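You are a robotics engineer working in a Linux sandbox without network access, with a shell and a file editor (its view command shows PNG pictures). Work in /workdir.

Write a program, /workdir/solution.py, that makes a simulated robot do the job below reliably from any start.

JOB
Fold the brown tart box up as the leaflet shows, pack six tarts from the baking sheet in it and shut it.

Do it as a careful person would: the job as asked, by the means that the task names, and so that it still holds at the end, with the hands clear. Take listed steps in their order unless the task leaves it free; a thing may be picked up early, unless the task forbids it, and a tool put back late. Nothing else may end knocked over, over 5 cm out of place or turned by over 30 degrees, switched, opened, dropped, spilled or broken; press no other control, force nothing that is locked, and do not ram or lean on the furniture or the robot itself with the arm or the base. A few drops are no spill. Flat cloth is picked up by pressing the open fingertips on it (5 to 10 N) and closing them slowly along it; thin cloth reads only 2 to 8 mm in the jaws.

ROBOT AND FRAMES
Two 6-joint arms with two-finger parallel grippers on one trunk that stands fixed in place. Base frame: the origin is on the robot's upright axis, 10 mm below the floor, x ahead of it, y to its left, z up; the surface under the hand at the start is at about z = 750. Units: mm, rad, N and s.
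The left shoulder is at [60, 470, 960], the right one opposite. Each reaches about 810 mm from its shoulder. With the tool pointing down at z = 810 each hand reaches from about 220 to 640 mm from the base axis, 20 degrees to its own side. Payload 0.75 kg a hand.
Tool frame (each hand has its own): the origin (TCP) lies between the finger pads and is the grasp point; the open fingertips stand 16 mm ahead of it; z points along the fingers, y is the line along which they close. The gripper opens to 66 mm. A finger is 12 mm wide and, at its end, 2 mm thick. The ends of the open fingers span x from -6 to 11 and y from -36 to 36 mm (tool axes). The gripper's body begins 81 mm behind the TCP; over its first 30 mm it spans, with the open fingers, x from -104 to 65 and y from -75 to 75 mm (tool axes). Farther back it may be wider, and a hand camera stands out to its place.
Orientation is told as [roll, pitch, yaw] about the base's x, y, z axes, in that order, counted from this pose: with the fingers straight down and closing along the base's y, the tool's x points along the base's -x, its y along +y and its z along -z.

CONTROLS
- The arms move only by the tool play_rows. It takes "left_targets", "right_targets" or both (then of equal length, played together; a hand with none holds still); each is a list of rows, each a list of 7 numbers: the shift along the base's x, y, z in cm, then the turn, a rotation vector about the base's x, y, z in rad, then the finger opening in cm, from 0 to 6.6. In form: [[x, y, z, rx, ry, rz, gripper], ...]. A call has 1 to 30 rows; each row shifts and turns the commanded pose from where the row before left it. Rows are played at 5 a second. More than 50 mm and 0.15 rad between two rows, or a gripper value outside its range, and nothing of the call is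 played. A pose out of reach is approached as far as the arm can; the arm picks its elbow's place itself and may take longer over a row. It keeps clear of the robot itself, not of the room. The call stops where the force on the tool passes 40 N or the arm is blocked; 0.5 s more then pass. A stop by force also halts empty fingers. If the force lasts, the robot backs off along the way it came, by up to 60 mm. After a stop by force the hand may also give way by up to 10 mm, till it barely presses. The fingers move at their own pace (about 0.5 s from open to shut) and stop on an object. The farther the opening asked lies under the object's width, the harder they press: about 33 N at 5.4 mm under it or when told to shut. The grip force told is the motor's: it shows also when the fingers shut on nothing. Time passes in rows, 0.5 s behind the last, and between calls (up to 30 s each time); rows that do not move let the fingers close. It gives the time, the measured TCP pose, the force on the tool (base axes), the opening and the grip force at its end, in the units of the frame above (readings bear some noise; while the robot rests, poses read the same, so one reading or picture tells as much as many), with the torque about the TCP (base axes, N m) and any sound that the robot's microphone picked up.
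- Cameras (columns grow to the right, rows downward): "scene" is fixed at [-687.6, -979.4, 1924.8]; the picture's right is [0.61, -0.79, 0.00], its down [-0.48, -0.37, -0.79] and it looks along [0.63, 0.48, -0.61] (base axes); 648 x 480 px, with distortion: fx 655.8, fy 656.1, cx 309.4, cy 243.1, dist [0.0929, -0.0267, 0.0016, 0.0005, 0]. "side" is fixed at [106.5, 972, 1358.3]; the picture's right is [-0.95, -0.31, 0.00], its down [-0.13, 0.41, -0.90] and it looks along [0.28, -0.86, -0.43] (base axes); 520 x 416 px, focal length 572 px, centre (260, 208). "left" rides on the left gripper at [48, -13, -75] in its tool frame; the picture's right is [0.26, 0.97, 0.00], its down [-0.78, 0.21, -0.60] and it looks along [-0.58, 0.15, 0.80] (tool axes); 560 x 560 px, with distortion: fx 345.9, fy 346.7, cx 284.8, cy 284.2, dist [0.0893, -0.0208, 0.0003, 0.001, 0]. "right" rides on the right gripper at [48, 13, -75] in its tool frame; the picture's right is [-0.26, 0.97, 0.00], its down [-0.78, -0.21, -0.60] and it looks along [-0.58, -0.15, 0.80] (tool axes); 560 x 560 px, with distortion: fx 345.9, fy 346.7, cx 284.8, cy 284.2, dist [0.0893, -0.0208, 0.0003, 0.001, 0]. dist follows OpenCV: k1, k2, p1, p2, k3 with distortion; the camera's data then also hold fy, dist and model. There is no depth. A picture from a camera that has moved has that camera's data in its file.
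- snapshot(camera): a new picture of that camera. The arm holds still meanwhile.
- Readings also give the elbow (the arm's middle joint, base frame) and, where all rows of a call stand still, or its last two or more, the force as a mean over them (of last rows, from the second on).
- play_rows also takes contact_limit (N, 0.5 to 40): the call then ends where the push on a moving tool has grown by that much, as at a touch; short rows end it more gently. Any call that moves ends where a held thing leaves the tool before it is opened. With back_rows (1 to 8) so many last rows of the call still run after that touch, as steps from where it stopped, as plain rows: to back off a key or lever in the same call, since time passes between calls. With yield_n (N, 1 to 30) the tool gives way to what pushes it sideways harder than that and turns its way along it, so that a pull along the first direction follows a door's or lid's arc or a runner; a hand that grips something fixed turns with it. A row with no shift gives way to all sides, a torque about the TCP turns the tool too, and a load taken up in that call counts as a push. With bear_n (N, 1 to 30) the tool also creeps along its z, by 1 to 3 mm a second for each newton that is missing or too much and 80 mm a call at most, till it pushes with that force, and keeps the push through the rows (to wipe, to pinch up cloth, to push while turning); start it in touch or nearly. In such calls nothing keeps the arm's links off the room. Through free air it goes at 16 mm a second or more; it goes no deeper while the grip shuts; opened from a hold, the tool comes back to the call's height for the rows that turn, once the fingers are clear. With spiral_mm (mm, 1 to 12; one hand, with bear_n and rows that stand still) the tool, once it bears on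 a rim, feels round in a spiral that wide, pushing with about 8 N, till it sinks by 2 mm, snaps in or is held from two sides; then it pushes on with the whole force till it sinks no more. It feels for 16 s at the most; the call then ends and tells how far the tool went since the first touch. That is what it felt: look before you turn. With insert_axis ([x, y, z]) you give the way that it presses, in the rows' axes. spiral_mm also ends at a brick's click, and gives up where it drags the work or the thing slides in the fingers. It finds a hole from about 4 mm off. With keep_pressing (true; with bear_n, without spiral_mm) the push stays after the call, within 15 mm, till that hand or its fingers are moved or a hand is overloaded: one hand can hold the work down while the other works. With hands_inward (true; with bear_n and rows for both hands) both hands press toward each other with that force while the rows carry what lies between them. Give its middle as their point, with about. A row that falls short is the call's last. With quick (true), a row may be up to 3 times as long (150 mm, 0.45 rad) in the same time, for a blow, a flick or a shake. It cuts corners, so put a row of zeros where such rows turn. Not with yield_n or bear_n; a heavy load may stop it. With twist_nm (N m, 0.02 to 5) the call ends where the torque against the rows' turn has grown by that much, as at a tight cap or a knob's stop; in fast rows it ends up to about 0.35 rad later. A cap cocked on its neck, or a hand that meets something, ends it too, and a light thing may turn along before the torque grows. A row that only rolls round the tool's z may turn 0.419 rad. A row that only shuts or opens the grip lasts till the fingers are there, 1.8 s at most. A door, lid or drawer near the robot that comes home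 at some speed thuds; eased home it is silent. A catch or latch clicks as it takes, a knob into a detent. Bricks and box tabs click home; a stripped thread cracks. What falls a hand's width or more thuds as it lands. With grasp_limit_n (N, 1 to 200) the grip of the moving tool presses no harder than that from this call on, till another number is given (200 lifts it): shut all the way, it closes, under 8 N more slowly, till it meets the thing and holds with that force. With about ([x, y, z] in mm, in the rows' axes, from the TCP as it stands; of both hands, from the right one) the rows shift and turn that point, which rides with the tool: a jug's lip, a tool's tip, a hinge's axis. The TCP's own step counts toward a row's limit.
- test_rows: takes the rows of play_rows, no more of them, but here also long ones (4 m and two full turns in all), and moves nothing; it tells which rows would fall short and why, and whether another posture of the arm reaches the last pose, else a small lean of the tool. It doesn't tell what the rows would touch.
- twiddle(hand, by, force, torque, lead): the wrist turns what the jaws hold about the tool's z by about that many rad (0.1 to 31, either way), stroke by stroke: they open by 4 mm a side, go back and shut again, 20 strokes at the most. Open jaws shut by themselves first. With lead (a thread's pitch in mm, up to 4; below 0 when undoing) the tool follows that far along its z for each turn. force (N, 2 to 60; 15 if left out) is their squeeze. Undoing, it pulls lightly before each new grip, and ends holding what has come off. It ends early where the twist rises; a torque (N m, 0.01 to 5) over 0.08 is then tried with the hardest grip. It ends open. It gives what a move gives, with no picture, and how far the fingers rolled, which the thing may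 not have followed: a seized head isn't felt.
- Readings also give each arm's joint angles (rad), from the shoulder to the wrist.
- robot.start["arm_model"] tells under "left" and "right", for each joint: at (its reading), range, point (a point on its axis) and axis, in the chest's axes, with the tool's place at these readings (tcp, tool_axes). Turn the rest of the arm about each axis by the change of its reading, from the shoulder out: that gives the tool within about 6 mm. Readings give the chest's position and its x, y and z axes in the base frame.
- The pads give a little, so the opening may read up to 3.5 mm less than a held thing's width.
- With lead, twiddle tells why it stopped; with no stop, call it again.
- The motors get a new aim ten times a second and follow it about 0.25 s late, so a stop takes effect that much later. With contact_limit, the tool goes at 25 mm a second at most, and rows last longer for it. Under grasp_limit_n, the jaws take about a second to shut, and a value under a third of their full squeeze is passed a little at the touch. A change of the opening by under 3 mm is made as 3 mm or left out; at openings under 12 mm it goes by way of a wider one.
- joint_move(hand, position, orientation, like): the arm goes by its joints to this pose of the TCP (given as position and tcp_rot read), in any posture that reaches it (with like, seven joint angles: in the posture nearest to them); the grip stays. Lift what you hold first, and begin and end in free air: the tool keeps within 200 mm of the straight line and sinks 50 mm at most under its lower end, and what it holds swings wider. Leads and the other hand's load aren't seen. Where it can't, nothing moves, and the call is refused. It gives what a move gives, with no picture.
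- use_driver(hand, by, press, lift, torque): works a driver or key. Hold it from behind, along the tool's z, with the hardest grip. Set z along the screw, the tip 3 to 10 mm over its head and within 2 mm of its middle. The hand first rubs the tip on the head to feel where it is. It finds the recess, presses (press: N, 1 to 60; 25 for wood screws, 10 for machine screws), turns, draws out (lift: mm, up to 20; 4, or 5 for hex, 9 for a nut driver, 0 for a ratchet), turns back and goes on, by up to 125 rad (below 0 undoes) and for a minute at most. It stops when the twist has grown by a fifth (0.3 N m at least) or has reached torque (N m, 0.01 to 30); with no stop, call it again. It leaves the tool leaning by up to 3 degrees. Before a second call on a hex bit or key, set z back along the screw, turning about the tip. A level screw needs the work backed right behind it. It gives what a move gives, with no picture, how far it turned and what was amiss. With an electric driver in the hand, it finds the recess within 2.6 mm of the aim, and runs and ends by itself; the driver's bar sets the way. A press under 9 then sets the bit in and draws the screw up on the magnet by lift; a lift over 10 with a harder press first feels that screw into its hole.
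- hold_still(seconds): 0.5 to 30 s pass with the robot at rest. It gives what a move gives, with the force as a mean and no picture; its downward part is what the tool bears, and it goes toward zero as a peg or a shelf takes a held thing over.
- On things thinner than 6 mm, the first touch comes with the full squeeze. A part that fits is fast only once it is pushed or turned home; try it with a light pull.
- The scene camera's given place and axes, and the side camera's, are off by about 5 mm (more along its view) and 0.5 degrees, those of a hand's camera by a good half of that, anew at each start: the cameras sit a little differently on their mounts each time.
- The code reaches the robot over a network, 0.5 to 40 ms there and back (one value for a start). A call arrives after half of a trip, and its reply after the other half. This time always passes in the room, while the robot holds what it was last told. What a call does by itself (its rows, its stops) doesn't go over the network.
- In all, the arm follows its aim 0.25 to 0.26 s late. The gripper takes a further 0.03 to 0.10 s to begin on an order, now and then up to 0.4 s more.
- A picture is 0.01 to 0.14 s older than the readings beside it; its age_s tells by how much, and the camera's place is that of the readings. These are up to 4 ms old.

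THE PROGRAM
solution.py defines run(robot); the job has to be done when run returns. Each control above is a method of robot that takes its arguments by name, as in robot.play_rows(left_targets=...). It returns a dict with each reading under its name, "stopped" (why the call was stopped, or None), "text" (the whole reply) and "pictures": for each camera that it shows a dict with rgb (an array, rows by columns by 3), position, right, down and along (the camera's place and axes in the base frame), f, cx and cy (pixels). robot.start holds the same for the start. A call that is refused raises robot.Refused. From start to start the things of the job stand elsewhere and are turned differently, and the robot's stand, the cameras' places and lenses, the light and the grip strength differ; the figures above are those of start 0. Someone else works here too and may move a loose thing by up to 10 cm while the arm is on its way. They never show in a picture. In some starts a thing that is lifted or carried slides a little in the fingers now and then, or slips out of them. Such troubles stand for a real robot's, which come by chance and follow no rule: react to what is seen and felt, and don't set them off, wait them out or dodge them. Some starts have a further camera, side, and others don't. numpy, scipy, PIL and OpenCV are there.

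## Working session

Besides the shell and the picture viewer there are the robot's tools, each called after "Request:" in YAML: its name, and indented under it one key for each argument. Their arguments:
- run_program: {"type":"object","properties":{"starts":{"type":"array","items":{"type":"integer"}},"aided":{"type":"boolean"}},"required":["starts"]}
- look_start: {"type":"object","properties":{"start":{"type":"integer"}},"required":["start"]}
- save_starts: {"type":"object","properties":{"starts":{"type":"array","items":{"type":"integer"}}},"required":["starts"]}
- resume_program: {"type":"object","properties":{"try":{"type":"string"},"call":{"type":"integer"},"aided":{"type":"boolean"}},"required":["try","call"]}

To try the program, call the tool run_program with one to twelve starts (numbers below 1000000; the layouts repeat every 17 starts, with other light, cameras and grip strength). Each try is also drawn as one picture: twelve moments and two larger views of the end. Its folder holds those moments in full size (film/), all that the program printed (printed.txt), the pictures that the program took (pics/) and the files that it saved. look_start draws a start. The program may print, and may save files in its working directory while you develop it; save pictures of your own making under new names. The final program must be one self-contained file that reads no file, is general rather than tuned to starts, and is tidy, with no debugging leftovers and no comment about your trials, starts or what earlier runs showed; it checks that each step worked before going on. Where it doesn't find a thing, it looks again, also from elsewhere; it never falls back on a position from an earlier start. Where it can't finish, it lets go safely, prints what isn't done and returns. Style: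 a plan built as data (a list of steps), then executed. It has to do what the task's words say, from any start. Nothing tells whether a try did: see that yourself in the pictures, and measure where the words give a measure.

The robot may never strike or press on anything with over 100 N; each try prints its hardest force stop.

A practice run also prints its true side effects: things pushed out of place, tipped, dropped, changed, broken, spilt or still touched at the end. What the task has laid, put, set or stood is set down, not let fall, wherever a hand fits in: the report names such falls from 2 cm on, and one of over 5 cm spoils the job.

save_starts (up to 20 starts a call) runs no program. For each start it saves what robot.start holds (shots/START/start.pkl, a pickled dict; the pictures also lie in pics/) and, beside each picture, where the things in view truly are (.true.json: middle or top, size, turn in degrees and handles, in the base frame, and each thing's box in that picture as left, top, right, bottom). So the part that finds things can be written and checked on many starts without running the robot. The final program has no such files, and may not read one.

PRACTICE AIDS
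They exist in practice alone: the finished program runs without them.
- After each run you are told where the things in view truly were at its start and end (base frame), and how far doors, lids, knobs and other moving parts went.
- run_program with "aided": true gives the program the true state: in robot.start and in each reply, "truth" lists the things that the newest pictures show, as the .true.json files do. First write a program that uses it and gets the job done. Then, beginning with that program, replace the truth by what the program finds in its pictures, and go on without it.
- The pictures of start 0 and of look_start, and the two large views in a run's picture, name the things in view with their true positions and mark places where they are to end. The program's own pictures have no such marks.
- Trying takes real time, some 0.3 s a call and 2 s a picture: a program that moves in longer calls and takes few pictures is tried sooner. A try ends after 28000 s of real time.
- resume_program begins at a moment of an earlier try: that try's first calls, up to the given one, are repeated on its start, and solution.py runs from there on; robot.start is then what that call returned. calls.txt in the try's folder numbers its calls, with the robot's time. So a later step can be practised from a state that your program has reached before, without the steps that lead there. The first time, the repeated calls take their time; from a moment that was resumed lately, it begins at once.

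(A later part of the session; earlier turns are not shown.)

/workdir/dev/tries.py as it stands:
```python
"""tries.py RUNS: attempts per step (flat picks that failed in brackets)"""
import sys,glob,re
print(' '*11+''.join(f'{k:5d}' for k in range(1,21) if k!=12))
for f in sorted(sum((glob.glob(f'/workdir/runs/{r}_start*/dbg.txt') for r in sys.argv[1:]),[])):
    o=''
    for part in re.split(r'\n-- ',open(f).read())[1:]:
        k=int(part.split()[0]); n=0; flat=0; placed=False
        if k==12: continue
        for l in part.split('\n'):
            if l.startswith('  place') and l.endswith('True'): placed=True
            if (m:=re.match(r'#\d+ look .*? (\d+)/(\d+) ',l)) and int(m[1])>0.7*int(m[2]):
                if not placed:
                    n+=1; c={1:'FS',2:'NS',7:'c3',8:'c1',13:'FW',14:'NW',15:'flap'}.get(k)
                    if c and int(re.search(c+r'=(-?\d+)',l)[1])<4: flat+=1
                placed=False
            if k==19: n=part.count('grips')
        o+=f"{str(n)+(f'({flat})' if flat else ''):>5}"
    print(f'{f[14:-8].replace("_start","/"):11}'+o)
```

```bash
cd /workdir; cat src/f_folds.py
```

```text
# ---------------------------------------------------------------- how the hands fold card

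TOE_IN, START_TILT, FLAT, SLIDING = 5.5, -3.0, 7.0, 60.0
OPEN, PRESS, FIRM_PRESS, SETTING_TIME = 65.5, 20.0, 24.0, 3.0
LEANING_OVER = ((-3.2, 0.55), (-2.9, 0.7), (-2.5, 0.9), (-1.6, 1), (0, 1))
FRONT, WALL, WALL_TOP, INNER_WALL, LID = 81.6, 51.1, 6.7, 47.4, 153.0
CORRECTING, TOUCHING = (-0.5, -0.5, 0), (0, 0, 1)


@dataclass
class Move:
    """What one hand does next."""
    hand: str
    poses: list                 # in the box's frame
    speed: float = 0            # mm a row; at 0 the hand finds its own way
    squeeze: float = 200
    dwell: float = 0            # seconds to wait afterwards
    gap: float = None           # only the jaws move, to this opening
    glance: dict = None         # check the box's place afterwards, with the folds as they are by then
    heed: tuple = (0, 0, 0)     # how the later poses follow what the hand is off its last one
    when: callable = None       # a condition on what the hand has felt


@dataclass
class Felt:
    """What a hand has felt in its moves so far, in the box's frame."""
    offset: np.ndarray
    miss: np.ndarray = None
    fingertips: tuple = ()
    gap: float = 0
    clicks: int = 0


def provided(condition, *moves):
    """Moves that are done only if the condition is met when the first of them is due."""
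    return [replace(move, when=condition) for move in moves]


def as_long_as(condition, groups):
    """Groups of moves; the condition is checked anew before each."""
    return [move for group in groups for move in provided(lambda felt: condition(felt), *group)]


def on_table(felt):
    """Whether the lower fingertip still stands on the table, with the other one over the card."""
    lower, upper = np.sort(np.array(felt.fingertips)[..., 2]).T
    return upper[-1] - lower[-1] > (3.2 if lower[-1] > lower.min() + 0.4 else 1.6)


def jaws(hand, gap, squeeze=200, dwell=0):
    return Move(hand, [], 40, squeeze, dwell, gap)


def by_finger(tip, R, gap, other, press=0.0):
    """The pose with one fingertip bearing at `tip`, and the other one off it in the direction `other`."""
    half = np.sign(R[:, 1] @ other) * gap / 2
    return Pose(tip + half * R[:, 1], R, gap, -press * Z, -half)


def rising(outward, angle):
    return cos(angle) * heading(outward) + sin(angle) * Z


def chain(x, outward, *links):
    """The end of a chain of (fold, length) links that begins at the floor's front or back crease."""
    folds, lengths = zip(*links)
    return vec(x, FRONT * sin(outward), CARD / 2) + lengths @ np.array([rising(outward, a) for a in np.cumsum(folds)])


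@dataclass
class Stroke:
    """One finger bears on the card inside a crease; the other takes the face's edge up and over as the hand leans in."""
    crease: tuple
    outward: float
    length: float
    start: float                # the face's fold now
    stance: float               # how far inside the crease the finger bears, if the jaws open so wide
    overhang: float = 0         # room for what stands up beyond the face's edge
    steepest: float = 45        # the hand's greatest tilt
    farthest: float = 180       # the greatest fold that the pushing finger may feel
    press: float = PRESS

    def __post_init__(self):
        self.crease, self.out, self.inside = vec(*self.crease, 0), heading(self.outward), 0
        out, self.height = np.maximum(self.edge(self.start, 0), (-self.length, 0))
        self.under = min(0.148 * self.height + 3.5, 0.5 * self.height)
        self.outside = max(out + 5 - self.under, 9)
        self.inside = min(self.stance, OPEN - self.outside)

    def axes(self, tilt):
        return tool((self.outward + 90) % 180, tilt, self.outward)

    def foot(self, tilt):
        """The face's inner edge from the bearing fingertip: outward, and up."""
        return self.inside, -CARD / 2 - 2 * sin(max(tilt, 0))

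    def edge(self, angle, tilt):
        """The face's outer edge from the bearing fingertip: across the jaws, and up along the fingers."""
        out, high = self.foot(tilt)
        out += self.length * cos(angle) + CARD / 2 * sin(angle)
        high += self.length * sin(angle) - CARD / 2 * cos(angle)
        return out * cos(tilt) + high * sin(tilt), high * cos(tilt) - out * sin(tilt)

    def gap(self, angle, tilt):
        if angle < 90 + tilt - TOE_IN:
            across, along = self.edge(angle, tilt)
            return across - along * sin(TOE_IN)
        out, high = self.foot(tilt)
        return (CARD / 2 + out * sin(angle) - high * cos(angle)) / sin(angle - tilt)

    def pose(self, tilt, gap, press=0.0, slack=0.0, leaning=1.0):
        tip = self.crease - self.inside * self.out + (CARD - 0.3 + 2 * sin(max(tilt, 0))) * Z
        pose = by_finger(tip, self.axes(tilt), gap, self.out)
        return replace(pose, gap=gap - slack, force=-press * (Z + 0.15 * (leaning > 0) * self.out), lever=leaning * pose.lever)

    def following(self, pairs, press):
        return [self.pose(tilt, self.gap(angle, tilt), press) for angle, tilt in pairs]

    def lifting(self, goal):
        """Pairs of fold angle and tilt at which the edge stays put on the pad."""
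        held, pairs = self.edge(self.start, START_TILT)[1], [(self.start, START_TILT)]
        while pairs[-1][0] < min(goal, pairs[-1][1] + SLIDING):
            angle = min(pairs[-1][0] + 6, goal)
            tilt = min(np.arange(START_TILT, 60, 0.25), key=lambda t: abs(self.edge(angle, t)[1] - held))
            if tilt > self.steepest:
                break
            pairs.append((angle, tilt))
        return pairs

    def closing(self, first, leaning, goal):
        """The pairs that follow once the edge can slide on the pad; at last the fingertip pushes the face."""
        pairs, radius = [], self.length - 19
        if first - leaning < SLIDING or first >= goal:
            return pairs
        for angle in np.linspace(first, goal, int((goal - first) / 6) + 2)[1:]:
            upright = max(angle, 90)
            tilt = np.degrees(np.arctan2(radius * sin(upright) - CARD / 2 * (1 + cos(upright)) + 2,
                                         self.inside + radius * cos(upright)))
            tilt = leaning + min(1, (angle - first) / min(30, goal - first)) * (min(tilt, self.steepest) - leaning)
            across, along = self.edge(angle, tilt)
            if across + along * sin(TOE_IN) < 2:
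                break
            pairs.append((angle, tilt))
        return pairs

    def descent(self):
        gap = self.inside + self.outside
        down = self.pose(START_TILT, gap, leaning=0)
        wide = down.moved((self.under + self.overhang - (66 - gap) / 2 * (self.start > 45)) * self.out,
                          gap=66 if self.start > 45 else gap)
        return [Move("right", [wide.up(max(75, self.height + 45))], glance={}),
                Move("right", [wide.up(max(7, self.height / 2))], 10),
                Move("right", [down.up(2), down, replace(down, force=-6 * Z)], 3, heed=TOUCHING)]

    def pinched(self, angle, tilt, slack, leaning=1.0):
        """A pose of a lift; the jaws may close by `slack`, though not till a finger slides onto the crease."""
        room = (self.inside - 2.4) * cos(tilt) if self.inside > 4 and self.start >= FLAT else slack
        press = np.interp(tilt, (14, 28, 45), (FIRM_PRESS if self.start < 12 else self.press, self.press - 2, self.press - 4))
        slack *= np.clip((SLIDING - angle + tilt) / 25, 0, 1)
        return self.pose(tilt, self.gap(angle, tilt), press, min(room, slack), leaning)

    def pinching(self, pairs):
        """A face that lies low is pinched edgewise, lightly, so that it comes up with the leaning hand."""
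        slack, squeeze = (9, 9) if self.start < 12 else (6, 7)
        self.inside, self.crease = self.inside - 2, self.crease - self.out
        gap = self.gap(self.start, START_TILT)
        bearing = [self.pose(START_TILT, gap, press, leaning=share) for press, share in ((6, 0), (6, 0), (self.press, 0.3))]
        leaning = [self.pinched(self.start, tilt, slack, share) for tilt, share in LEANING_OVER]
        return [Move("right", bearing, 4, 9), Move("right", leaning + [self.pinched(*pair, slack) for pair in pairs[1:]], 15, squeeze)]

    def on_face(self, felt):
        """Whether the hand has come down so far in that its outer finger stands on the face."""
        return (felt.offset + felt.miss) @ self.out < -3.7

    def picking(self, goal):
        """For a flat face the hand stands on its outer finger beside the edge, and leans over to the inner one
        till the outer only just leaves the table. Then the jaws close, and the hand lifts bit by bit while the edge holds."""
        span = self.length + (0 if self.overhang else 3.5)
        opening = min(min(self.stance, 6) + span, OPEN)
        self.inside, self.crease, lean = opening - span, self.crease - min(self.overhang, 2) * self.out, OPEN / opening
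        down = by_finger(self.crease + span * self.out, self.axes(-5.5 * lean), opening, -self.out, 7)
        wide, pairs, shut = down.moved(1.5 * self.overhang * self.out), self.lifting(goal), opening - 17
        leaning = [self.pose((0.5 * k - 4) * lean, opening, FIRM_PRESS, leaning=min(1, 0.45 + 0.15 * k)) for k in range(11)]
        lift = [replace(self.pinched(angle, np.interp(angle, *zip(*pairs)), 9), gap=shut)
                for angle in np.r_[7:12:2, 12:22:0.5, 22:34, 34:pairs[-1][0]:3]]
        once_more = [Move("right", [down.up(0), down.up(4)], 3, heed=CORRECTING),
                     Move("right", [down.up(3), down.up(0), replace(down, force=-10 * Z)], 3, heed=TOUCHING)]
        return [Move("right", [wide.up(75)], glance={}), Move("right", [wide.up(18)], 10),
                Move("right", [wide.up(9), down.up(8)], 3, heed=CORRECTING),
                Move("right", [down.up(4), down.up(0), down], 3, heed=TOUCHING), *as_long_as(self.on_face, [once_more] * 2),
                *[Move("right", [self.pose(-4.5 * lean, opening, press, leaning=0.3)], 4) for press in (17, FIRM_PRESS - 2)],
                *as_long_as(on_table, [[Move("right", [pose], 15, 11)] for pose in leaning]), jaws("right", shut, 18, 0.5),
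                *as_long_as(lambda felt: felt.gap > shut + 3, [[Move("right", [pose], 15, 18)] for pose in lift]),
                *self.release(pairs)]

    def pushing(self, pairs):
        return [Move("right", [self.pose(START_TILT, self.inside + self.outside, self.press)], 4), *self.stages(pairs)]

    def gives(self, felt):
        """Whether the face may be pushed on: the hand is not forced up, and the fold has not gone too far."""
        tip = max(felt.fingertips[-1], key=lambda tip: tip[2]) - self.crease
        return felt.miss[2] < 4 and np.degrees(np.arctan2(tip[2] - CARD / 2, tip @ self.out)) < self.farthest

    def stages(self, pairs):
        """Push the face over in short moves; near the end, only for as long as it gives."""
        early = self.following([pair for pair in pairs if pair[0] <= 147], self.press)
        late = self.following(pairs[len(early):], self.press)
        return ([Move("right", early[first:first + 2], 6) for first in range(0, len(early), 2)]
                + as_long_as(self.gives, [[Move("right", [pose], 6)] for pose in late]))

    def release(self, pairs):
        """Hold the fold till it has set, then let it spring back without dragging on it."""
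        last, tilt = pairs[-1]
        back = Move("right", [self.pose(tilt, min(66, self.gap(last, tilt) + wider), 7) for wider in (3, 12)], 4, 8)
        if last > 145:
            back = Move("right", self.following([pair for pair in pairs[::-1] if 110 < pair[0] < 142][::2], 8), 4)
        tilt = max(tilt, 30)
        return [Move("right", [], 1, dwell=SETTING_TIME), back,
                Move("right", [self.pose(tilt / 2, 66, 4), self.pose(0.4 * tilt, 66).up(10), self.pose(0, 66).up(75)], 11)]

    def moves(self, goal):
        if self.start < FLAT:
            return self.picking(goal)
        moves, pairs = self.descent(), self.lifting(goal)
        rest = self.closing(*pairs[-1], goal)
        moves += self.pinching(pairs) + self.stages(rest) if self.start < 45 else self.pushing(pairs[1:] + rest)
        return moves + self.release(pairs + rest)


def fold_face(angles, name, goal, inside, farthest=180):
    """A face that falls just short after a full stroke is folded a little farther."""
    panel, start = PANELS[name], max(angles[name], 0)
    return Stroke(panel.crease, panel.outward, panel.length, start, inside, farthest=farthest + max(start - 76, 0)).moves(goal)


def bend_inner_wall(angles):
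    """Till the inner wall's crease has given, the bearing finger keeps the narrow wall top flat."""
    return fold_face(angles, "inner wall", 149, 1.5 if angles["inner wall"] < FLAT else 48)


def front_stroke(angles, x=0, **manner):
    length = WALL + CARD / 2 + WALL_TOP * cos(angles["wall top"])
    return Stroke((x, FRONT), 90, length, max(angles["front wall"], 0), 26, **manner)


def raise_front(angles):
    overhang = INNER_WALL * cos(angles["front wall"] + angles["wall top"] + angles["inner wall"])
    return front_stroke(angles, overhang=max(overhang, 0) + 7 * (angles["front wall"] < FLAT)).moves(90)


def fold_ear(angles, name):
    """One finger bears on the floor like the leg of a compass; the other sweeps the ear round."""
    hinge = vec(*PANELS[name].crease, 0)
    side, end = np.sign(hinge[:2])
    pivot = hinge + vec(-20 * side, -(35.5 if side < 0 < end else 39) * end, CARD)

    def pose(sweep, gap, press=PRESS + 1):
        toward = end * (90 + side * sweep)
        return by_finger(pivot, tool(side * end * sweep, 6, toward), gap, heading(toward), press)

    path = np.array([(-65, 66), (-45, 66), (-18, 66), (0, 58), (14, 44), (30, 30), (46, 18), (62, 6)])
    down, free = pose(*path[0], 0), pose(0, 58, 5)
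    return [Move("right", [down.up(110)], glance={}), Move("right", [down.up(6)], 10), Move("right", [down, pose(*path[0])], 3),
            *[Move("right", [pose(*step) for step in np.linspace(a, b, 4)[1:]], 9) for a, b in zip(path, path[1:])],
            Move("right", [], 1, dwell=SETTING_TIME),
            Move("right", [pose(46, 20), pose(30, 33), pose(14, 47), free, free.up(6), free.up(90)], 14)]


def side_grip(name):
    return Pose(vec(*PANELS[name].crease, CARD / 2) + 22 * rising(PANELS[name].outward, 91), tool(90, 1, PANELS[name].outward), 45)


def straighten(angles, name, shift=None):
    """Hold a side upright by its faces, and with `shift` carry the box along the table by it."""
    here = side_grip(name)
    there = shift.place(here) if shift else here
    return [Move("right", [here.up(60)], glance={}), Move("right", [here.up(35), here], 8), jaws("right", 0, 20),
            Move("right", [replace(there, gap=0)], 10, 20, dwell=1), jaws("right", 45), Move("right", [there, there.up(60)], 15)]


def drag(x, y, tilt, shift):
    """Slide the box with the open fingertips; leaning toward the shoulder, they do not dig in on the way out."""
    here = Pose(vec(x, y, CARD + 6 * sin(tilt)), tool(20 + tilt, tilt, 200 + tilt), 66, -12 * Z)
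    there = here.moved(shift.origin + 10 * unit(shift.origin))
    return [Move("right", [here.up(70)], glance={}), Move("right", [here.up(3)], 12), Move("right", [here.up(0), here], 4),
            Move("right", [there], 8), Move("right", [there.up(0), there.up(70)], 12)]


def capping(x, y, z, gap, tilt=45, press=0):
    return by_finger(vec(x, y, z), tool(0, tilt, -90), gap, Y, press)


def straddling(folds, depth, tilt=0, gap=None):
    """One fingertip on the inner wall, `depth` mm from its crease; the other finger outside the front wall."""
    tip = chain(62, 90, *zip((*folds, -90), (WALL, WALL_TOP, depth, CARD / 2)))
    width = FRONT + CARD / 2 - tip[1]
    gap = gap or width + max(0, sin(tilt - TOE_IN)) * (50 - tip[2] - sin(tilt) * width / 2)
    return by_finger(tip, tool(0, tilt, 90) @ turn(Y, 10), gap, Y)


def on_wall_top(x, y, z, press):
    """The shut fingers bear on the card with their sides, which do not catch on it."""
    return Pose(vec(x, y, z), tool(-70, 54, -70), 0, -press * Z)


def tabs_out(felt):
    """Whether the inner wall is down between the jaws, though its tabs have not both clicked."""
    return felt.clicks < 2 and felt.gap < 20


def roll_over(angles):
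    """The right hand stands the front wall up, the left keeps it there, the right curls the inner wall into its slots.
    If the tabs do not click, the left hand presses the wall's top down while the right nips it again."""
    lower_side = min(SIDES, key=angles.get)
    if angles["front wall"] < 26:
        return raise_front(angles)
    if angles[lower_side] < 76:
        return straighten(angles, lower_side)
    hold, press, above = on_wall_top(-71, 52, 55, 14), on_wall_top(-54, 64, 58, 24), straddling((84, 85, 28), 36, gap=58)
    curling = [straddling(*step) for step in (((88, 90, 45), 35, 4), ((90, 92, 55), 37, 10), ((90, 95, 63), 42, 12),
                                              ((90, 88, 76), 42, 12), ((90, 80, 91), 42, 11), ((90, 70, 110), 42, 9))]
    nip, ease = jaws("right", 0, dwell=1.5), Move("right", [replace(curling[-1], gap=17)] * 3, 6)
    leave = Move("left", [hold.up(22), hold.up(47).moved(65 * Y), hold.up(92).moved(vec(-50, 165, 0))], 10)
    if angles["front wall"] > 80:
        rolling = [Move("right", [curling[-1].up(90, gap=40)], glance={}), Move("right", [curling[-1].up(0, gap=40)], 6)]
    else:
        standing = front_stroke(angles, 12, steepest=39, press=17).moves(88)[:-3]
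        last = [pose for move in standing for pose in move.poses][-1]
        free = by_finger(last.p + last.lever * last.R[:, 1] - 11.5 * Y, last.R, 66, Y).up(5)
        rolling = [*standing, Move("left", [hold.up(62), hold.up(27)], 12), Move("left", [hold.up(3), hold], 4),
                   Move("right", [replace(last, force=-4 * Z), free.up(-3), free], 3),
                   Move("right", [free.back(70), free.up(64).back(90)], 10),
                   Move("right", [above.up(70)], 25, glance={"front wall": 86, "inner wall": 120 - angles["wall top"]}),
                   Move("right", [above.up(5), straddling((84, 88, 38), 36, gap=41)], 6), leave,
                   *[Move("right", [pose], 4) for pose in curling]]
    return [Move("left", [hold.up(140).moved(vec(-25, 145, 0))]), *rolling, nip, ease,
            *provided(tabs_out, nip, Move("left", [press.up(40), press.up(18)], 12), Move("left", [press.up(3), press], 4, dwell=1), ease),
            *as_long_as(tabs_out, [(nip, Move("left", [replace(press, force=-force * Z)], 4), ease) for force in np.linspace(24, 30, 9)]),
            *provided(tabs_out, Move("left", [press.up(10)], 6), leave),
            Move("right", [*curling[-2::-1], above.up(5)], 6), Move("right", [above.up(15, gap=66), above.up(90, gap=66)], 12)]


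def held_by_front(moves):
    hold = on_wall_top(-40, 72, 59, 17)
    return [Move("left", [hold.up(60, gap=66)], glance={}), Move("left", [hold.up(25), hold.up(3), hold], 5), *moves,
            Move("left", [hold.up(5), hold.up(60)], 10)]


def iron_ear(angles, name):
    """Push a back ear nearly flat against its side, so that it stays clear of the back wall."""
    side = np.sign(PANELS[name].crease[0])

    def behind(fold, room=0):
        normal = vec(side * cos(fold), -sin(fold), 0)
        return Pose(vec(*PANELS[name].crease, 34) + 4.5 * Y + 28 * vec(-side * sin(fold), -cos(fold), 0)
                    + (CARD / 2 + room + np.abs(normal) @ [11, 9, 0]) * normal, tool(0, 16, 90), 0)

    start = behind(min(angles[name], 80), 8)
    return held_by_front([
        Move("right", [start.up(80)]),
        Move("right", [start.up(30), start, *map(behind, range(80, 171, 10))], 8, dwell=SETTING_TIME),
        Move("right", [*map(behind, range(160, 89, -20)), behind(85, 4), behind(85, 4).up(90)], 14)])


def on_lid(x, back, lid, along, depth=-CARD / 2):
    return chain(x, -90, (back, WALL), (lid, along), (90, depth))


def raise_back(angles):
    """Take the far wing by its faces and turn the back wall up with it."""
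    def wing(fold, gap=0):
        return Pose(on_lid(PANELS["far wing"].crease[0], fold, 0, 70, 22), tool(90, fold - 40, -90), gap)

    start = max(angles["back wall"], 0)
    first, last = wing(start, 40), wing(30, 36)
    return held_by_front([
        Move("right", [first.back(60).up(40)], glance={}), Move("right", [first.back(60), first], 10), jaws("right", 0, 12),
        Move("right", [wing(fold) for fold in np.linspace(start, 76, 8)], 8, 12, SETTING_TIME),
        Move("right", [wing(60), wing(45), wing(30)], 8, 12), jaws("right", 36),
        Move("right", [last.back(70), last.back(70).up(50)], 12)])


def shut_lid(angles):
    """The right hand pushes the lid over; the left tucks the flap in and presses the lid home."""
    def pusher(back, lid, along=125):
        steep = max(back + lid, 81)
        return Pose(on_lid(55, back, lid, LID) - (LID - along) * rising(-90, steep)
                    + (2.5 if steep < 150 else 1.5) * rising(-90, steep - 90), tool(0, 30, 90), 0)

    def tucker(ajar, flap, along=28, room=0):
        top = on_lid(-50, 90, 90 - ajar, 126)
        span = chain(-50, -90, (90, WALL), (90 - ajar, LID), (flap, along), (-90, CARD / 2 + room)) - top
        return capping(*top, np.linalg.norm(span), np.degrees(np.arctan2(-span[2], span[1])))

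    def presser(ajar, gap, tilt, press=0):
        return capping(*on_lid(-50, 90, 90 - ajar, 126), gap, tilt, press)

    back, lid, flap = angles["back wall"], angles["lid"], min(angles["flap"], 70)
    if back < 14 and lid < 20:
        return raise_back(angles)
    if lid < 20:
        way = ((min(back, 22), 0), (35, 0), (45, 0), (55, 0), (65, 3), (78, 5),
               (88, 8), (89, 20), (89, 32), (89, 42), (90, 52), (90, 59))
    else:
        way = ((back - 6, lid - 5, 14), (60, 48, 14), (75, 48, 14), (91, 50, 14), (91, 56, 30), (91, 59, 70), (90, 60, 115))
    pushing = [pusher(*step) for step in way]
    stop, backing = Pose(vec(-45, 76, 56), tool(0, 45, -90), 0), Pose(vec(-50, -85, 14), tool(0, 35, 90), 0)
    behind, over, home = pushing[0].moved(-25 * Y), tucker(21, flap, room=6), presser(0, 60, 2)
    return [Move("left", [stop.up(60, gap=66)], glance={}), Move("left", [stop.up(25), stop.up(3), replace(stop, force=-12 * Z)], 6),
            Move("right", [behind.up(130)]), Move("right", [behind, pushing[0]], 10),
            *[Move("right", pushing[k:k + 4], 8) for k in range(1, len(pushing), 4)],
            Move("left", [stop.moved(vec(0, 8, 6)), stop.moved(vec(0, 90, 40), gap=66)], 12),
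            Move("right", [pusher(90, 69, 110)], 6), Move("left", [], 1, glance={"back wall": 90, "lid": 69}),
            Move("left", [over.moved(vec(0, 80, 40)), over.up(25), over], 10), Move("left", [tucker(20, flap + 5)], 6),
            Move("right", [pusher(90, 69, 110).up(20)], 6),
            Move("right", [replace(backing, p=vec(40, -100, 100)), backing.moved(-12 * Y), backing], 10),
            Move("left", [tucker(21, 75), tucker(22, 90), tucker(22, 103), tucker(20, 120)], 4),
            Move("left", [tucker(11, 120, 24)], 4),
            *[Move("left", [tucker(22, more - 12), tucker(22, more), tucker(20, more), tucker(11, more, 24)], 4,
                   when=lambda felt: felt.miss[2] > 6) for more in (132, 144, 156)],
            Move("left", [presser(10, 34, 25), presser(10, 38, 8), presser(8, 50, 2)], 4),
            Move("left", [presser(4, 60, 2), home, presser(-1, 60, 2, 3)], 4, dwell=SETTING_TIME),
            Move("right", [backing.moved(-15 * Y), backing.moved(vec(0, -60, 120), gap=66)], 12),
            Move("left", [home.up(8), home.moved(vec(0, 60, 100))], 8)]
```

```bash
cd /workdir; cat src/h_tarts.py src/i_plan.py src/z_dev.py; cat dev/r2.py dev/mk.sh dev/final.sh dev/head.txt
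```

```text
# ---------------------------------------------------------------- the tarts

TART_RADIUS, TART_TOP, TART_GRIP = 27.0, 25.0, 3.0
BOX_HEIGHT, HOVERING, LOW_HEIGHT, CARRYING_HEIGHT = 55.0, 26.0, 32.0, 64.0
SLOTS = np.array([(x, y, TART_TOP - 2) for y in (-34, 26) for x in (59, -59, 0)])


def likeness_to_tart(view, grid, cell, in_box):
    """How clearly, on most sides, the picture shows a tart round each point of the grid: in the box by its bright rim,
    elsewhere by being more orange than its surroundings."""
    red, green, blue = cv2.split(view.rgb)
    ridges = cv2.dilate(cv2.morphologyEx(np.log(green + 20), cv2.MORPH_TOPHAT, np.ones((7, 7))), np.ones((3, 3)))
    seen, orange, ridges = view.sample(grid, (red - blue) / (red + blue + 60), ridges)
    seen = cv2.erode(np.float32(seen & (unit(view.eye - grid)[..., 2] > 0.5)), np.ones((5, 5)))
    orange = cv2.GaussianBlur(orange, (0, 0), 1.2 / cell)

    def rings(image, *radii):
        return np.array([[cv2.warpAffine(image, np.c_[np.eye(2), -radius / cell * heading(way)[:2]], image.shape[::-1])
                          for way in np.arange(0, 360, 22.5)] for radius in radii])

    sides = np.where(in_box, 0.6 * (rings(ridges, 22.5, 25).max(0) - rings(ridges, 12, 15).mean(0)),
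                     rings(orange, 18.5, 21.5).max(0) - rings(orange, 27, 31).min(0))
    in_view = rings(seen, 18, 31).min(0) > 0.99
    return np.where(in_view.sum(0) >= 13, np.sort(np.where(in_view, sides, 1), 0)[1:7].mean(0), np.nan)


def tarts_in(views, box, centre, span, cell=2.0):
    """The middles of the tarts' tops that the pictures show round the centre, the clearest first."""
    steps = np.arange(-span, span + 1, cell)
    grid = vec(*centre[:2], box.origin[2] + TART_TOP) + np.stack(np.meshgrid(steps, steps, 0, indexing="ij"), -1)[:, :, 0]
    local = box.local(grid)
    in_box, on_card = within_walls(local) > 16, (np.abs(local + 110 * Y) < (125, 215, 100)).all(-1)
    maps = np.reshape([likeness_to_tart(view, grid, cell, in_box) for view in views], (-1, *in_box.shape))
    likeness, tarts = np.nansum(maps, 0) / np.maximum(np.isfinite(maps).sum(0), 1) * (in_box | ~on_card), []
    SCORES.clear()  # DEV
    while likeness.max() > 0.065:
        peak = grid[np.unravel_index(likeness.argmax(), likeness.shape)]
        near = np.linalg.norm(grid - peak, axis=-1) < 40
        tarts.append(np.average(grid[near], 0, np.maximum(likeness[near] - 0.7 * likeness.max(), 0)))
        SCORES.append(likeness.max())  # DEV
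        likeness[near] = 0
    return np.reshape(tarts, (-1, 3))
SCORES = []  # DEV


def tart_grip(top, yaw, tilt, gap):
    R = tool(yaw, tilt, yaw)
    return Pose(top + (11 - abs(tilt) / 15) * R[:, 2], R, gap)


def within_walls(points):
    """How far points in the box's frame lie inside its walls."""
    return np.minimum(105 - np.abs(points[..., 0]), 75 - np.abs(points[..., 1] + 1.5))


def packing_and_shutting(angles, tilt):
    """The moves that decide where the box has to stand, if the hand may lean so far to reach its back row."""
    grips = [tart_grip(slot, -60 if slot[0] >= 0 else -85, tilt if slot[1] < 0 else tilt - 16, 60) for slot in SLOTS]
    return [Move("left", [pose]) for grip in grips for pose in (grip, grip.up(CARRYING_HEIGHT))] + shut_lid(angles)


class Packer(Folder):
    """Finds the tarts and sets them in the box with the left hand."""

    def bring_near(self):
        """Put the box as near to the left hand as there is room for."""
        for tilt in (22, 28, 34, 40):
            with contextlib.suppress(Failed):
                self.prepare(lambda angles: packing_and_shutting(angles, tilt))
                return self.park(self.right)
        raise Failed("the left hand cannot reach into the box")

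    def view_of(self, target, side):
        """A picture of the spot from a little to one side, or None if the left hand cannot get there."""
        way = target - self.left.shoulder
        yaw = np.degrees(np.arctan2(way[1], way[0])) + 15 * side
        poses = [aimed(target + 190 * Z - short * heading(yaw) + 40 * side * heading(yaw - 90), target, yaw)
                 for short in range(50, 300, 30)]
        return next(self.views_from(self.left, [pose for pose in poses if self.comfortable(self.left, pose)][:2]), None)

    def views_of_box(self):
        return list(filter(None, [self.view_of(self.slots()[1], -1), self.view_of(self.box.origin, 1)]))

    def packed_tarts(self, set_down):
        """The tarts in the box; one that was set down there and is not made out is taken to be at its slot."""
        views = self.views_of_box()
        if not self.glance(self.left, {}):
            self.look({})
            self.bring_near()
            views = self.views_of_box()
        tarts = tarts_in(views, self.box, self.box.origin, 150)
        tarts = tarts[within_walls(self.box.local(tarts)) > 0]
        self.report_tarts(tarts)  # DEV
        slots = self.slots()[sorted(set_down)]
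        unseen = slots[cdist(slots, tarts).min(1, initial=1000) > 35]
        return np.r_[tarts, unseen[:max(len(set_down) - len(tarts), 0)]]

    def loose_tarts(self, tried):
        """The tarts outside the box: look at the sheet, and farther round till one is seen that has not been tried twice."""
        sheet = self.room.grid[self.room.from_sheet < 0].mean(0)
        between, views = (sheet + self.box.origin) / 2, []
        for targets in ([sheet] * 2, [sheet + 110 * heading(way) for way in (-90, 0, 90, 180)],
                        [between + 170 * heading(way) for way in (0, 180)]):
            views += filter(None, map(self.view_of, targets, itertools.cycle((-1, 1))))
            tarts = tarts_in(views, self.box, between, 400)
            tarts = tarts[np.min([self.room.at(self.room.from_edge, tarts), self.room.at(self.room.from_leaflet, tarts),
                                  -within_walls(self.box.local(tarts))], 0) > 12]
            dbg('  loose', len(tarts), *[f'{x*100:.0f}' for x in SCORES])  # DEV
            if ((cdist(tarts, tried) < 15).sum(1) < 2).any():
                break
        return tarts

    def slots(self):
        return self.box.origin + SLOTS @ turn(Z, self.box.yaw).T

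    def fit_of(self, grip, others):
        """How much room, up to 5 mm, the left hand has in this grip on a tart."""
        try:
            postures = [self.left.solve(pose, USUAL_POSTURE) for pose in (grip, grip.up(CARRYING_HEIGHT))]
        except Unreachable:
            return -1000
        points = grip.p + np.r_[HAND_BODY, finger(grip.gap, 1, step=4), finger(grip.gap, -1, step=4)] @ grip.R.T
        local = self.box.local(points)
        walls = within_walls(local) if within_walls(self.box.local(grip.p)) > 0 else -10 - within_walls(local)
        beside = cdist(points[:, :2], others[:, :2]).min(1, initial=1000) - TART_RADIUS
        return min(5, *[self.left.ease(q) / 4 for q in postures], self.clearance(self.left, postures[0], grip.gap, 0),
                   np.maximum(walls, local[:, 2] - BOX_HEIGHT).min() + 5, np.maximum(beside, local[:, 2] - TART_TOP).min())

    def grips(self, tart, slot, others):
        """The hand's yaw at the tart and at the slot, and the tilt that it keeps on the way."""
        options = []
        for tilt in range(-6, 43, 3):
            fits, yaws = zip(*[max((self.fit_of(tart_grip(top, yaw, tilt, gap), others) - abs(yaw + 50) / 100, yaw)
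                                   for yaw in range(-140, 41, 10)) for top, gap in ((tart, 66), (slot, 61))])
            options.append((min(fits) - abs(tilt) / 10, *yaws, tilt))
        fit, *angles = max(options)
        dbg('  grips', tart[:2].round(), round(fit), angles)  # DEV
        if fit < -8:
            raise Unreachable
        return angles

    def corrected(self, pose):
        """The pose to ask for, to make up for what the left hand is off its last one."""
        return pose.moved(np.clip(self.left.goal.p - self.left.tips().p, -6, 6))

    def sight(self, tart, reach):
        """Where the left hand's camera shows the tart now."""
        for seen in tarts_in([self.picture(self.left)], self.box, tart, 70, 1):
            dbg('  sight', (seen - tart)[:2].round(), f'{SCORES[0]:.2f}')  # DEV
            if np.linalg.norm(seen - tart) < reach:
                return seen
        raise Stopped("the tart is not where it was")

    def reach_round(self, tart, yaw, tilt, wary):
        """Bring the open fingers down round the tart, if it is still there when they are just above it."""
        self.travel(self.left, tart_grip(tart, yaw, tilt, 66).back(75 - tilt / 3).up(0.7 * tilt))
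        tart = self.sight(tart, 20)
        self.glide(self.left, tart_grip(tart, yaw, tilt, 66).up(HOVERING), speed=7)
        if wary:
            self.sight(tart, 7)
        self.glide(self.left, self.corrected(tart_grip(tart, yaw, tilt, 66)), speed=4)
        return tart

    def carry(self, pose, speed):
        """Move the tart in the jaws; a stop ends that only if the tart is gone or the stop comes again."""
        for _ in range(3):
            with contextlib.suppress(Stopped):
                self.left.goal = replace(self.left.goal, gap=0)
                self.glide(self.left, replace(pose, gap=0), speed=speed, holding=True, grasp_limit_n=TART_GRIP)
                if self.left.gap > TART_RADIUS:
                    return
            if self.left.gap < TART_RADIUS:
                break
        raise Stopped("the tart cannot be carried on")

    def carry_over(self, way):
        """Carry the tart low along the way and over the box's wall; where that cannot be done, put it back."""
        outside = [pose for pose in way if within_walls(self.box.local(pose.p)) < -50]
        rise = (outside or way[:1])[-1]
        try:
            for pose in (way[0].up(LOW_HEIGHT), rise.up(LOW_HEIGHT), rise.up(CARRYING_HEIGHT), way[-1].up(CARRYING_HEIGHT)):
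                self.carry(pose, 12)
            self.carry(way[-1].up(HOVERING), 7)
        except (Stopped, Unreachable):
            if self.left.gap > TART_RADIUS:
                here, above = self.left.tips(), way[0].up(CARRYING_HEIGHT)
                for pose in (here.up(above.p[2] - here.p[2]), above, way[0]):
                    self.carry(pose, 7)
            raise

    def transfer(self, tart, slot, others, wary):
        """Take a tart and set it down at the slot."""
        arm, (first_yaw, last_yaw, tilt) = self.left, self.grips(tart, slot, others)
        tart = self.reach_round(tart, first_yaw, tilt, wary)
        held = (tart - arm.tips().p) @ arm.goal.R * (1, 0, 1)
        self.carry(arm.goal, 40)
        self.take(self.robot.hold_still(seconds=1))
        dbg('  held', tart[:2].round(), held.round(), 'gap', arm.gap, arm.grip, f'{SCORES[-1]:.2f}')  # DEV
        self.empty, way = False, []
        for top, yaw in zip(np.linspace(tart, slot, 40), np.linspace(first_yaw, last_yaw, 40)):
            R = tool(yaw, tilt, yaw)
            way.append(Pose(top - R @ held, R, 0))
        self.carry_over(way)
        self.carry(self.corrected(way[-1]), 4)
        dbg('  set', self.box.local(arm.tips().p + arm.tips().R @ held).round(), 'gap', arm.gap, arm.grip)  # DEV
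        self.let_go()

    def let_go(self):
        """Open wider than the tart's rim, and fully before the fingertips pass it."""
        free = replace(self.left.goal, gap=min(self.left.gap + 14, 62))
        self.glide(self.left, free, free, speed=40)
        self.glide(self.left, free.up(9, gap=66), speed=4)
        self.glide(self.left, free.up(CARRYING_HEIGHT, gap=66), speed=6)

    def pack(self):
        """Set tarts in the free slots, those that lie astray in the box first, till all six are in their places."""
        self.bring_near()
        set_down, tried = set(), np.empty((0, 3))
        for _ in range(18):
            tarts = self.packed_tarts(set_down)
            waiting = np.flatnonzero((cdist(tarts, self.slots()).min(1) > 16) & (cdist(tarts, tried) > 10).all(1))
            if not len(waiting):
                if len(tarts) >= len(SLOTS):
                    return
                loose = self.loose_tarts(tried)
                waiting, tarts = np.argsort((cdist(loose, tried) < 15).sum(1) // 2, kind="stable"), np.r_[loose, tarts]
            for number in waiting[:1]:
                tart, others, tried = tarts[number], np.delete(tarts, number, 0), np.r_[tried, tarts[[number]]]
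                space = cdist(self.slots(), others).min(1, initial=2 * TART_RADIUS - 6)
                try:
                    if space.max() > 2 * TART_RADIUS - 14:
                        self.transfer(tart, self.slots()[space.argmax()], others, wary=(cdist([tart], tried) < 7).sum() < 2)
                        set_down = set_down - set(np.flatnonzero(cdist([tart], self.slots()) < 35)) | {space.argmax()}
                except (Stopped, Unreachable):
                    dbg('  !! tart:', repr(__import__('sys').exc_info()[1]))  # DEV
                    self.back_off()
        raise Failed("not all six tarts are seen in the box")


# ---------------------------------------------------------------- the plan

@dataclass
class Step:
    name: str
    action: callable
    details: tuple = ()


def folding(name, outcome, recipe, *details, wanted, enough, tries, counted=None, clicks=0):
    """A step that repeats a recipe till the creases, together, stay folded by so many degrees."""
    return Step(name, Folder.fold,
                (lambda angles: recipe(angles, *details), outcome, counted or outcome, wanted, enough, tries, clicks))


PLAN = [
    Step("find the flat box", Bench.survey),
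    *[folding(f"fold the {side} up", {side: 85}, fold_face, side, 174, 57, 145, wanted=82, enough=78, tries=14) for side in SIDES],
    *[folding(f"fold the {ear} in", {ear: 85}, fold_ear, ear, wanted=74, enough=66, tries=2) for ear in EARS],
    folding("bend the inner wall up", {"inner wall": 80}, bend_inner_wall, wanted=75, enough=71, tries=12),
    folding("fold the front wall up", {"front wall": 45}, raise_front, wanted=32, enough=28, tries=9),
    *[folding(f"set the {side} upright", {side: 88}, straighten, side, wanted=89, enough=70, tries=1) for side in SIDES[::-1]],
    folding("roll the inner wall over the ears", {"front wall": 90, "wall top": 80, "inner wall": 100}, roll_over,
            wanted=82, enough=82, tries=6, counted=("front wall",), clicks=2),
    Step("take the tray as locked", Folder.lock, (LOCKED_TRAY,)),
    *[folding(f"fold the {wing} up", {wing: 96}, fold_face, wing, 168, 48, wanted=88, enough=82, tries=10) for wing in WINGS],
    folding("fold the flap up", {"flap": 55}, fold_face, "flap", 100, 26, wanted=48, enough=42, tries=7),
    *[folding(f"press the {ear} in", {ear: 95}, iron_ear, ear, wanted=88, enough=82, tries=2) for ear in EARS[2:]],
    folding("fold the back wall up", {"back wall": 32}, raise_back, wanted=18, enough=14, tries=2),
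    Step("pack six tarts", Packer.pack),
    folding("shut the lid", {"back wall": 90, "lid": 90, "flap": 88}, shut_lid, wanted=174, enough=174, tries=3,
            counted=("back wall", "lid")),
]


def run(robot):
    worker = Packer(robot)
    troubles = (Failed, Stopped, Unreachable, ValueError, robot.Refused)
    for number, step in enumerate(PLAN):
        try:
            step.action(worker, *step.details)
        except troubles as why:
            print(f"Could not {step.name}: {why}. Not done:", "; ".join(each.name for each in PLAN[number:]))
            break
    else:
        print("The box is folded up, holds six tarts and is shut.")
    with contextlib.suppress(*troubles):
        worker.back_off()


# ---------------------------------------------------------------- DEV ONLY
import os, pickle, time, traceback, builtins
np.set_printoptions(precision=1, suppress=True, linewidth=200)
def short(n):
    if not n.startswith('brown'): return n
    return n[15:].replace('left','far').replace('right','near').replace('lid ','') or 'floor'
def abbr(k): return {'front wall':'c1','wall top':'c2','inner wall':'c3','back wall':'c4'}.get(k) or (''.join(w[0] for w in k.split()).upper() if ' ' in k else k)
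class Logger:
    def __init__(s,robot):
        s._r=robot; s.start=robot.start; s.Refused=robot.Refused; s._f=open('log.pkl','wb'); s.n=0; s.truth={}; s.old={}; s._put('start',{},robot.start)
    def _put(s,name,kw,o):
        for t in o.get('truth',[]): s.truth[short(t['name'])]=t
        s.tarts=[t for t in o.get('truth',[]) if t['name']=='tart']
        for l in o['text'].split('\n') if name not in ('start','snapshot') else []:
            if l and not l.startswith(('left_','right_','clock','chest','right joints','left joints','stops so')): dbg(f'#{s.n} TEXT',l[:130])
        e={k:v for k,v in o.items() if k not in('pictures','text')}
        e['pictures']={c:{**p,'rgb':cv2.imencode('.jpg',p['rgb'],[1,97,cv2.IMWRITE_JPEG_SAMPLING_FACTOR,cv2.IMWRITE_JPEG_SAMPLING_FACTOR_444])[1]} for c,p in o.get('pictures',{}).items()}
        pickle.dump((name,kw,e),s._f); s._f.flush()
    def __getattr__(s,name):
        def f(**kw):
            s.n+=1
            o=getattr(s._r,name)(**kw); s._put(name,kw,o); return o
        return f
    def state(s):
        if 'floor' not in s.truth: return ''
        b=s.truth['floor']; now={k:round(t['now']) for k,t in s.truth.items() if 'now' in t}; now['box']=(*map(int,b['centre'][:2]),round((b['yaw'])%360-180))+((b['tilt'],) if b['tilt'] else ()); old=s.old; s.old=now
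        return ' '.join(f"{abbr(k)}={v}".replace(' ','') for k,v in now.items() if old.get(k,0)!=v)
_dbg=open('dbg.txt','w')
def dbg(*a): _dbg.write(' '.join(map(str,a))+'\n'); _dbg.flush()
def true_box(T,z):
    b=T['floor']; box=Box(vec(*b['centre'][:2],z),b['yaw']%360-180)
    for k in PANELS: box.angles[k]=T.get(k,{}).get('now',0.0)
    return box
_det=open('det.txt','w')
_dbg0=dbg
def det(*a): _det.write(' '.join(map(str,a))+'\n'); _det.flush()
def dbg(*a): _dbg0(*a); det(*a)
def _off(s,box):
    if 'floor' not in s.robot.truth: return ''
    B=true_box(s.robot.truth,box.origin[2]); return f"off {B.local(box.origin)[:2].round()} {box.yaw-B.yaw:.0f}"
def _report(s,box,views,creases):
    T=s.robot.truth; tr=lambda k:T.get(k,{}).get('now',0.0); s.robot.state()
    dbg(f'#{s.robot.n} look',box.origin[:2].round(),round(box.yaw),'%.0f/%.0f'%agreement(box,views),s.off(box),*[f"{abbr(k)}={box.angles[k]:.0f}"+(f"({tr(k):.0f})" if T else '') for k in CREASES if k in creases or T and abs(box.angles[k]-tr(k))>6])
def _show(s,a,move,felt):
    n=s.number; t=a.tips(); R=turn(Z,s.box.yaw)
    if move.poses or move.gap is not None: det(f"   #{s.robot.n} {a.name[0]}{n}",s.box.local(t.p).round(),'e',felt.miss.round(),'z',np.sort(felt.fingertips[-1][:,2]),'F',(a.force@R).round(),f'g {a.gap:.0f}/{a.goal.gap:.0f} {a.grip:.0f}',s.robot.state(),*(['O',felt.offset] if any(move.heed) else []))
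Folder.off,Folder.report,Folder.show=_off,_report,_show
def save_state(m,k):
    pickle.dump(dict(n=m.robot.n,k=k,next=PLAN[min(k,len(PLAN)-1)].name,box=(m.box.origin,m.box.yaw,m.box.angles),room={a:np.float16(b) if a[:4]=='from' else b for a,b in vars(m.room).items() if a!='grid'},
      arms={h:(a.errors,a.lag,a.lag_covariance) for h,a in m.arms.items()},truth=m.robot.truth),open(f'state{k}.pkl','wb'))
def load_state(m,S):
    m.box=Box(*S['box']); m.room=Room(S['room']['level']); vars(m.room).update({a:np.float32(b) if a[:4]=='from' else b for a,b in S['room'].items()})
    for h,a in m.arms.items(): a.errors[:],a.lag,a.lag_covariance=S['arms'][h]
def dev_run(robot,last=99):
    import glob
    first=0; L=Logger(robot); S=None
    if robot.start['clock']>1:
        key=np.r_[robot.start['left_position'],robot.start['right_position'],robot.start['clock']]
        d,f=min((np.abs(np.load(f)-key)@[1,1,1,1,1,1,.01],f) for f in glob.glob('/workdir/runs/*/key*.npy'))
        S=pickle.load(open(f.replace('key','state').replace('npy','pkl'),'rb')); first=S['k']; L.n=S['n']; L.truth={**S['truth'],**L.truth}; dbg('resumed',f[14:],round(d,1)); pickle.dump(S,open('first.pkl','wb')); pickle.dump(S,open('state1.pkl','wb'))
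    m=WORKER(L); t0=time.time(); c0=time.process_time()
    if S:
        load_state(m,S)
        if 'next' in S: first=[s.name for s in PLAN].index(S['next'])
        names=[s.name for s in PLAN[:first]]
        if 'take the tray as locked' in names: m.lock(LOCKED_TRAY)
        if 'pack six tarts' in names: m.empty=False
    for k,step in list(enumerate(PLAN))[first:last+1]:
        dbg(f'-- {k} {step.name} #{L.n} t={m.reply["clock"]:.0f}')
        try: step.action(m,*step.details)
        except Failed as e: dbg('FAILED',e); break
        save_state(m,k+1); np.save(f'key{k+1}.npy',np.r_[m.reply['left_position'],m.reply['right_position'],m.reply['clock']])
    dbg(f'end #{L.n} t={m.reply["clock"]:.0f} real {time.time()-t0:.0f} cpu {time.process_time()-c0:.0f}')
def _rt(s,tarts):
    o=''
    if s.robot.tarts:
        B=true_box(s.robot.truth,s.robot.truth['floor']['foot_top_z'][0])
        o=' '.join('(%.0f,%.0f,%.0f%s)'%(*B.local(np.array(t['centre'])),f",T{t['tilt']}" if t['tilt'] else '') for t in s.robot.tarts if within_walls(B.local(np.array(t['centre'])))>0 or t['tilt'])
    dbg(f'#{s.robot.n} tarts',len(tarts)); det('   in',*[s.box.local(t)[:2].round() for t in tarts],'|',*[f'{x*100:.0f}' for x in SCORES],'| true',o)
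Packer.report_tarts=_rt
WORKER=Packer
def run(robot): dev_run(robot)
cd /workdir; cat src/[a-z]_*.py $(for f in "$@"; do echo dev/$f; done) > solution.py
cd /workdir; cat dev/head.txt src/[a-i]_*.py | grep -v '# DEV$' > solution.py
"""Folds the brown tart box up, packs six tarts from the baking sheet in it and shuts it.

The steps are listed in PLAN, at the end. The hand cameras find the box and measure its creases after every move on it;
a fold is repeated till it holds. Lengths are in mm, forces in N, folds, tilts and headings in degrees, joints in rad.
"""
```

```bash
cd /workdir; tail -20 runs/095_start139/dbg.txt; echo; tail -25 runs/095_start139/det.txt; echo; cat runs/095_start139/printed.txt | tail -20; tail -5 runs/095_start139/calls.txt | cut -c1-300; python3 dev/tries.py 095
```

```text
  glance [-0.7  0. ] -0.1 62/62 off [-1. -4.] -0
#1183 look [448. -14.] -3 517/574 off [-1. -4.] -0 c2=90(82) c3=90(97) flap=58(57)
-- 16 press the far back ear in #1183 t=1900
  place -31 -> 24 [372. -18.] 1 True
  by near side
  glance [0.  1.3] -0.3 55/66 off [-1. -3.] -0
#1198 look [371. -18.] 0 397/425 off [ 0. -3.] -1 c2=90(82) c3=90(97) FBE=79(80)
  glance [-0.5 -1.7] 0.5 194/239 off [-0. -4.] -0
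#1215 look [372. -18.] 0 405/448 off [ 1. -3.] -1 c2=90(82) c3=90(97) FBE=93(94)
-- 17 press the near back ear in #1215 t=1967
  glance [-0.7 -1.9] 0.5 202/238 off [-0. -5.] -0
#1232 look [372. -18.] 0 538/597 off [ 1. -3.] -1 c2=90(82) c3=90(97) flap=50(57) NBE=94(95)
-- 18 fold the back wall up #1232 t=2010
  place -1000 -> 24 [348. -72.] -6 True
  by near side
  glance [-2.1  0.8] -0.2 54/78 off [-1. -2.] -1
#1247 look [344. -71.] -6 385/485 off [-0. -3.] -0 c2=90(82) c3=90(97) c4=0(0)
  glance [ 0.8 -1.9] 0.4 198/238 off [ 0. -5.] 0
  glance [-2.4  0.3] 0.1 129/150 off [-2. -5.] 0
#1264 TEXT left hand out of reach, approached as far as the arm can: row 4 (row 4: the arm can't take that pose from this posture; short by 7

#1232 look [372. -18.] 0 538/597 off [ 1. -3.] -1 c2=90(82) c3=90(97) flap=50(57) NBE=94(95)
-- 18 fold the back wall up #1232 t=2010
  place -1000 -> 24 [348. -72.] -6 True
  by near side
   #1233 r0 [-106.   37.   84.] e [-0. -3.  1.] z [83.5 84.5] F [-2. -4.  2.] g 45/45 0 
  glance [-2.1  0.8] -0.2 54/78 off [-1. -2.] -1
   #1236 r1 [-109.   39.   24.] e [-3. -1.  0.] z [23.4 24.4] F [-0.  0.  3.] g 45/45 0 
   #1237 r2 [-109.   38.   21.] e [-3. -2. -2.] z [21.  21.1] F [1. 2. 1.] g 2/0 21 box=(368,-15,1)
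   #1238 r3 [-128.   -4.   23.] e [-2. -1. -0.] z [23.3 23.3] F [ 5. 10. -4.] g 2/0 20 box=(345,-68,-6,1)
   #1240 r4 [-127.   -5.   23.] e [-2. -3. -0.] z [22.6 23.5] F [ 1.  3. -5.] g 45/45 0 box=(345,-68,-6)
   #1241 r5 [-128.   -5.   83.] e [-2. -2. -0.] z [82.6 83.6] F [-0.  1. -6.] g 45/45 0 
#1247 look [344. -71.] -6 385/485 off [-0. -3.] -0 c2=90(82) c3=90(97) c4=0(0)
   #1249 l0 [-41.  73. 119.] e [-1.  1.  0.] z [119.2 119.3] F [-5.  5.  3.] g 66/66 0 
  glance [ 0.8 -1.9] 0.4 198/238 off [ 0. -5.] 0
   #1252 l1 [-36.  75.  60.] e [4. 3. 1.] z [59.7 59.7] F [-2.  5. 22.] g 0/0 26 
   #1253 r2 [ 102. -243.  110.] e [-1. -2.  0.] z [110.1 110.5] F [-6. -0.  3.] g 40/40 0 
  glance [-2.4  0.3] 0.1 129/150 off [-2. -5.] 0
   #1256 r3 [ 101. -204.   23.] e [-1. -1. -1.] z [23.2 23.5] F [-5. -2.  4.] g 40/40 0 
   #1257 r4 [ 103. -204.   23.] e [ 0. -1. -1.] z [22.7 22.7] F [-7. -1.  4.] g 2/0 15 FW=89 box=(345,-68,-5)
   #1258 r5 [106. -96. 125.] e [ 4. -7.  1.] z [125.4 125.5] F [ -7. -14.   1.] g 2/0 14 lid=8 FW=88 box=(346,-68,-5)
   #1260 r6 [ 103. -178.   82.] e [ 1. -3.  1.] z [81.9 81.9] F [ 9.  4. -3.] g 2/0 15 lid=0 FW=91 box=(345,-69,-5)
   #1261 r7 [ 102. -177.   82.] e [-0. -2.  1.] z [81.7 81.7] F [ 7.  4. -4.] g 36/36 0 
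   #1262 r8 [ 104. -189.  201.] e [ 2. -1.  1.] z [200.6 200.6] F [ 1.  2. -5.] g 36/36 0 
   #1263 l9 [-42.  73. 116.] e [-2.  1. -3.] z [116.1 116.1] F [ 1. -1. -6.] g 0/0 26 box=(344,-70,-5)
#1264 TEXT left hand out of reach, approached as far as the arm can: row 4 (row 4: the arm can't take that pose from this posture; short by 7

    try: step.action(m,*step.details)
         ~~~~~~~~~~~^^^^^^^^^^^^^^^^^
  File "solution.py", line 1573, in fold
    self.look(outcome)
    ~~~~~~~~~^^^^^^^^^
  File "solution.py", line 1401, in look
    self.park(self.left)
    ~~~~~~~~~^^^^^^^^^^^
  File "solution.py", line 845, in park
    self.travel(arm, pose)
    ~~~~~~~~~~~^^^^^^^^^^^
  File "solution.py", line 840, in travel
    self.swing(arm, max(routes)[2], pose)
    ~~~~~~~~~~^^^^^^^^^^^^^^^^^^^^^^^^^^^
  File "solution.py", line 315, in swing
    self.play(arm, [(q, pose) for q in postures[1:]])
    ~~~~~~~~~^^^^^^^^^^^^^^^^^^^^^^^^^^^^^^^^^^^^^^^^
  File "solution.py", line 293, in play
    raise Stopped(reason)
<run_path>.Stopped: the arm fell short
1260 2074.2 s play_rows
1261 2075.3 s play_rows
1262 2078.0 s play_rows
1263 2080.2 s play_rows
1264 2081.7 s play_rows
               1    2    3    4    5    6    7    8    9   10   11   13   14   15   16   17   18   19   20
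095/136        4    4    1    1    1    1    4    2    1    1    2    3    3    2    1    1    2    6    1
095/137        4    4    1    1    1    1 4(1)    3    1    1    1    3    3 8(1)    1    1    1    6    1
095/138        3    6    1    1    1    1    3    3    1    1    1    3    1    3    1    0    1    6    1
095/139     4(1)    4    1    1    1    1    3    2    1    1    2    3    4    2    1    1    0
095/140        5 6(2)    1    1    1    1    3    2    1    1    1    4 9(6)    3    1    1    1    6    1
095/143     6(1)    4    1    1    1    1    5    3    1    1    1    3    3    3    1    2    2    6    1
095/145        4    5    1    1    1    1 4(1)    2    1    1    2 3(1)    3    3    1    2    1    6    1
095/147        5    5    1    1    1    1    4    2    1    1    1    3    2    3    1    1    1    7    1
095/148        5    5    1    1    1    2    4    3    1    1    1    3    3    3    1    1    2    6    1
095/150        4    4    1    1    1    1 5(1)    3    1    1    1    3    3    2    1    1    1    6    1
095/151        4    5    1    1    1    1    3    3    1    1    2    4    3    3    1    1    1    6    1
095/152        6    5    1    1    1    1    3    3    1    1    1    3    3    2    1    1    1    6    1
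```

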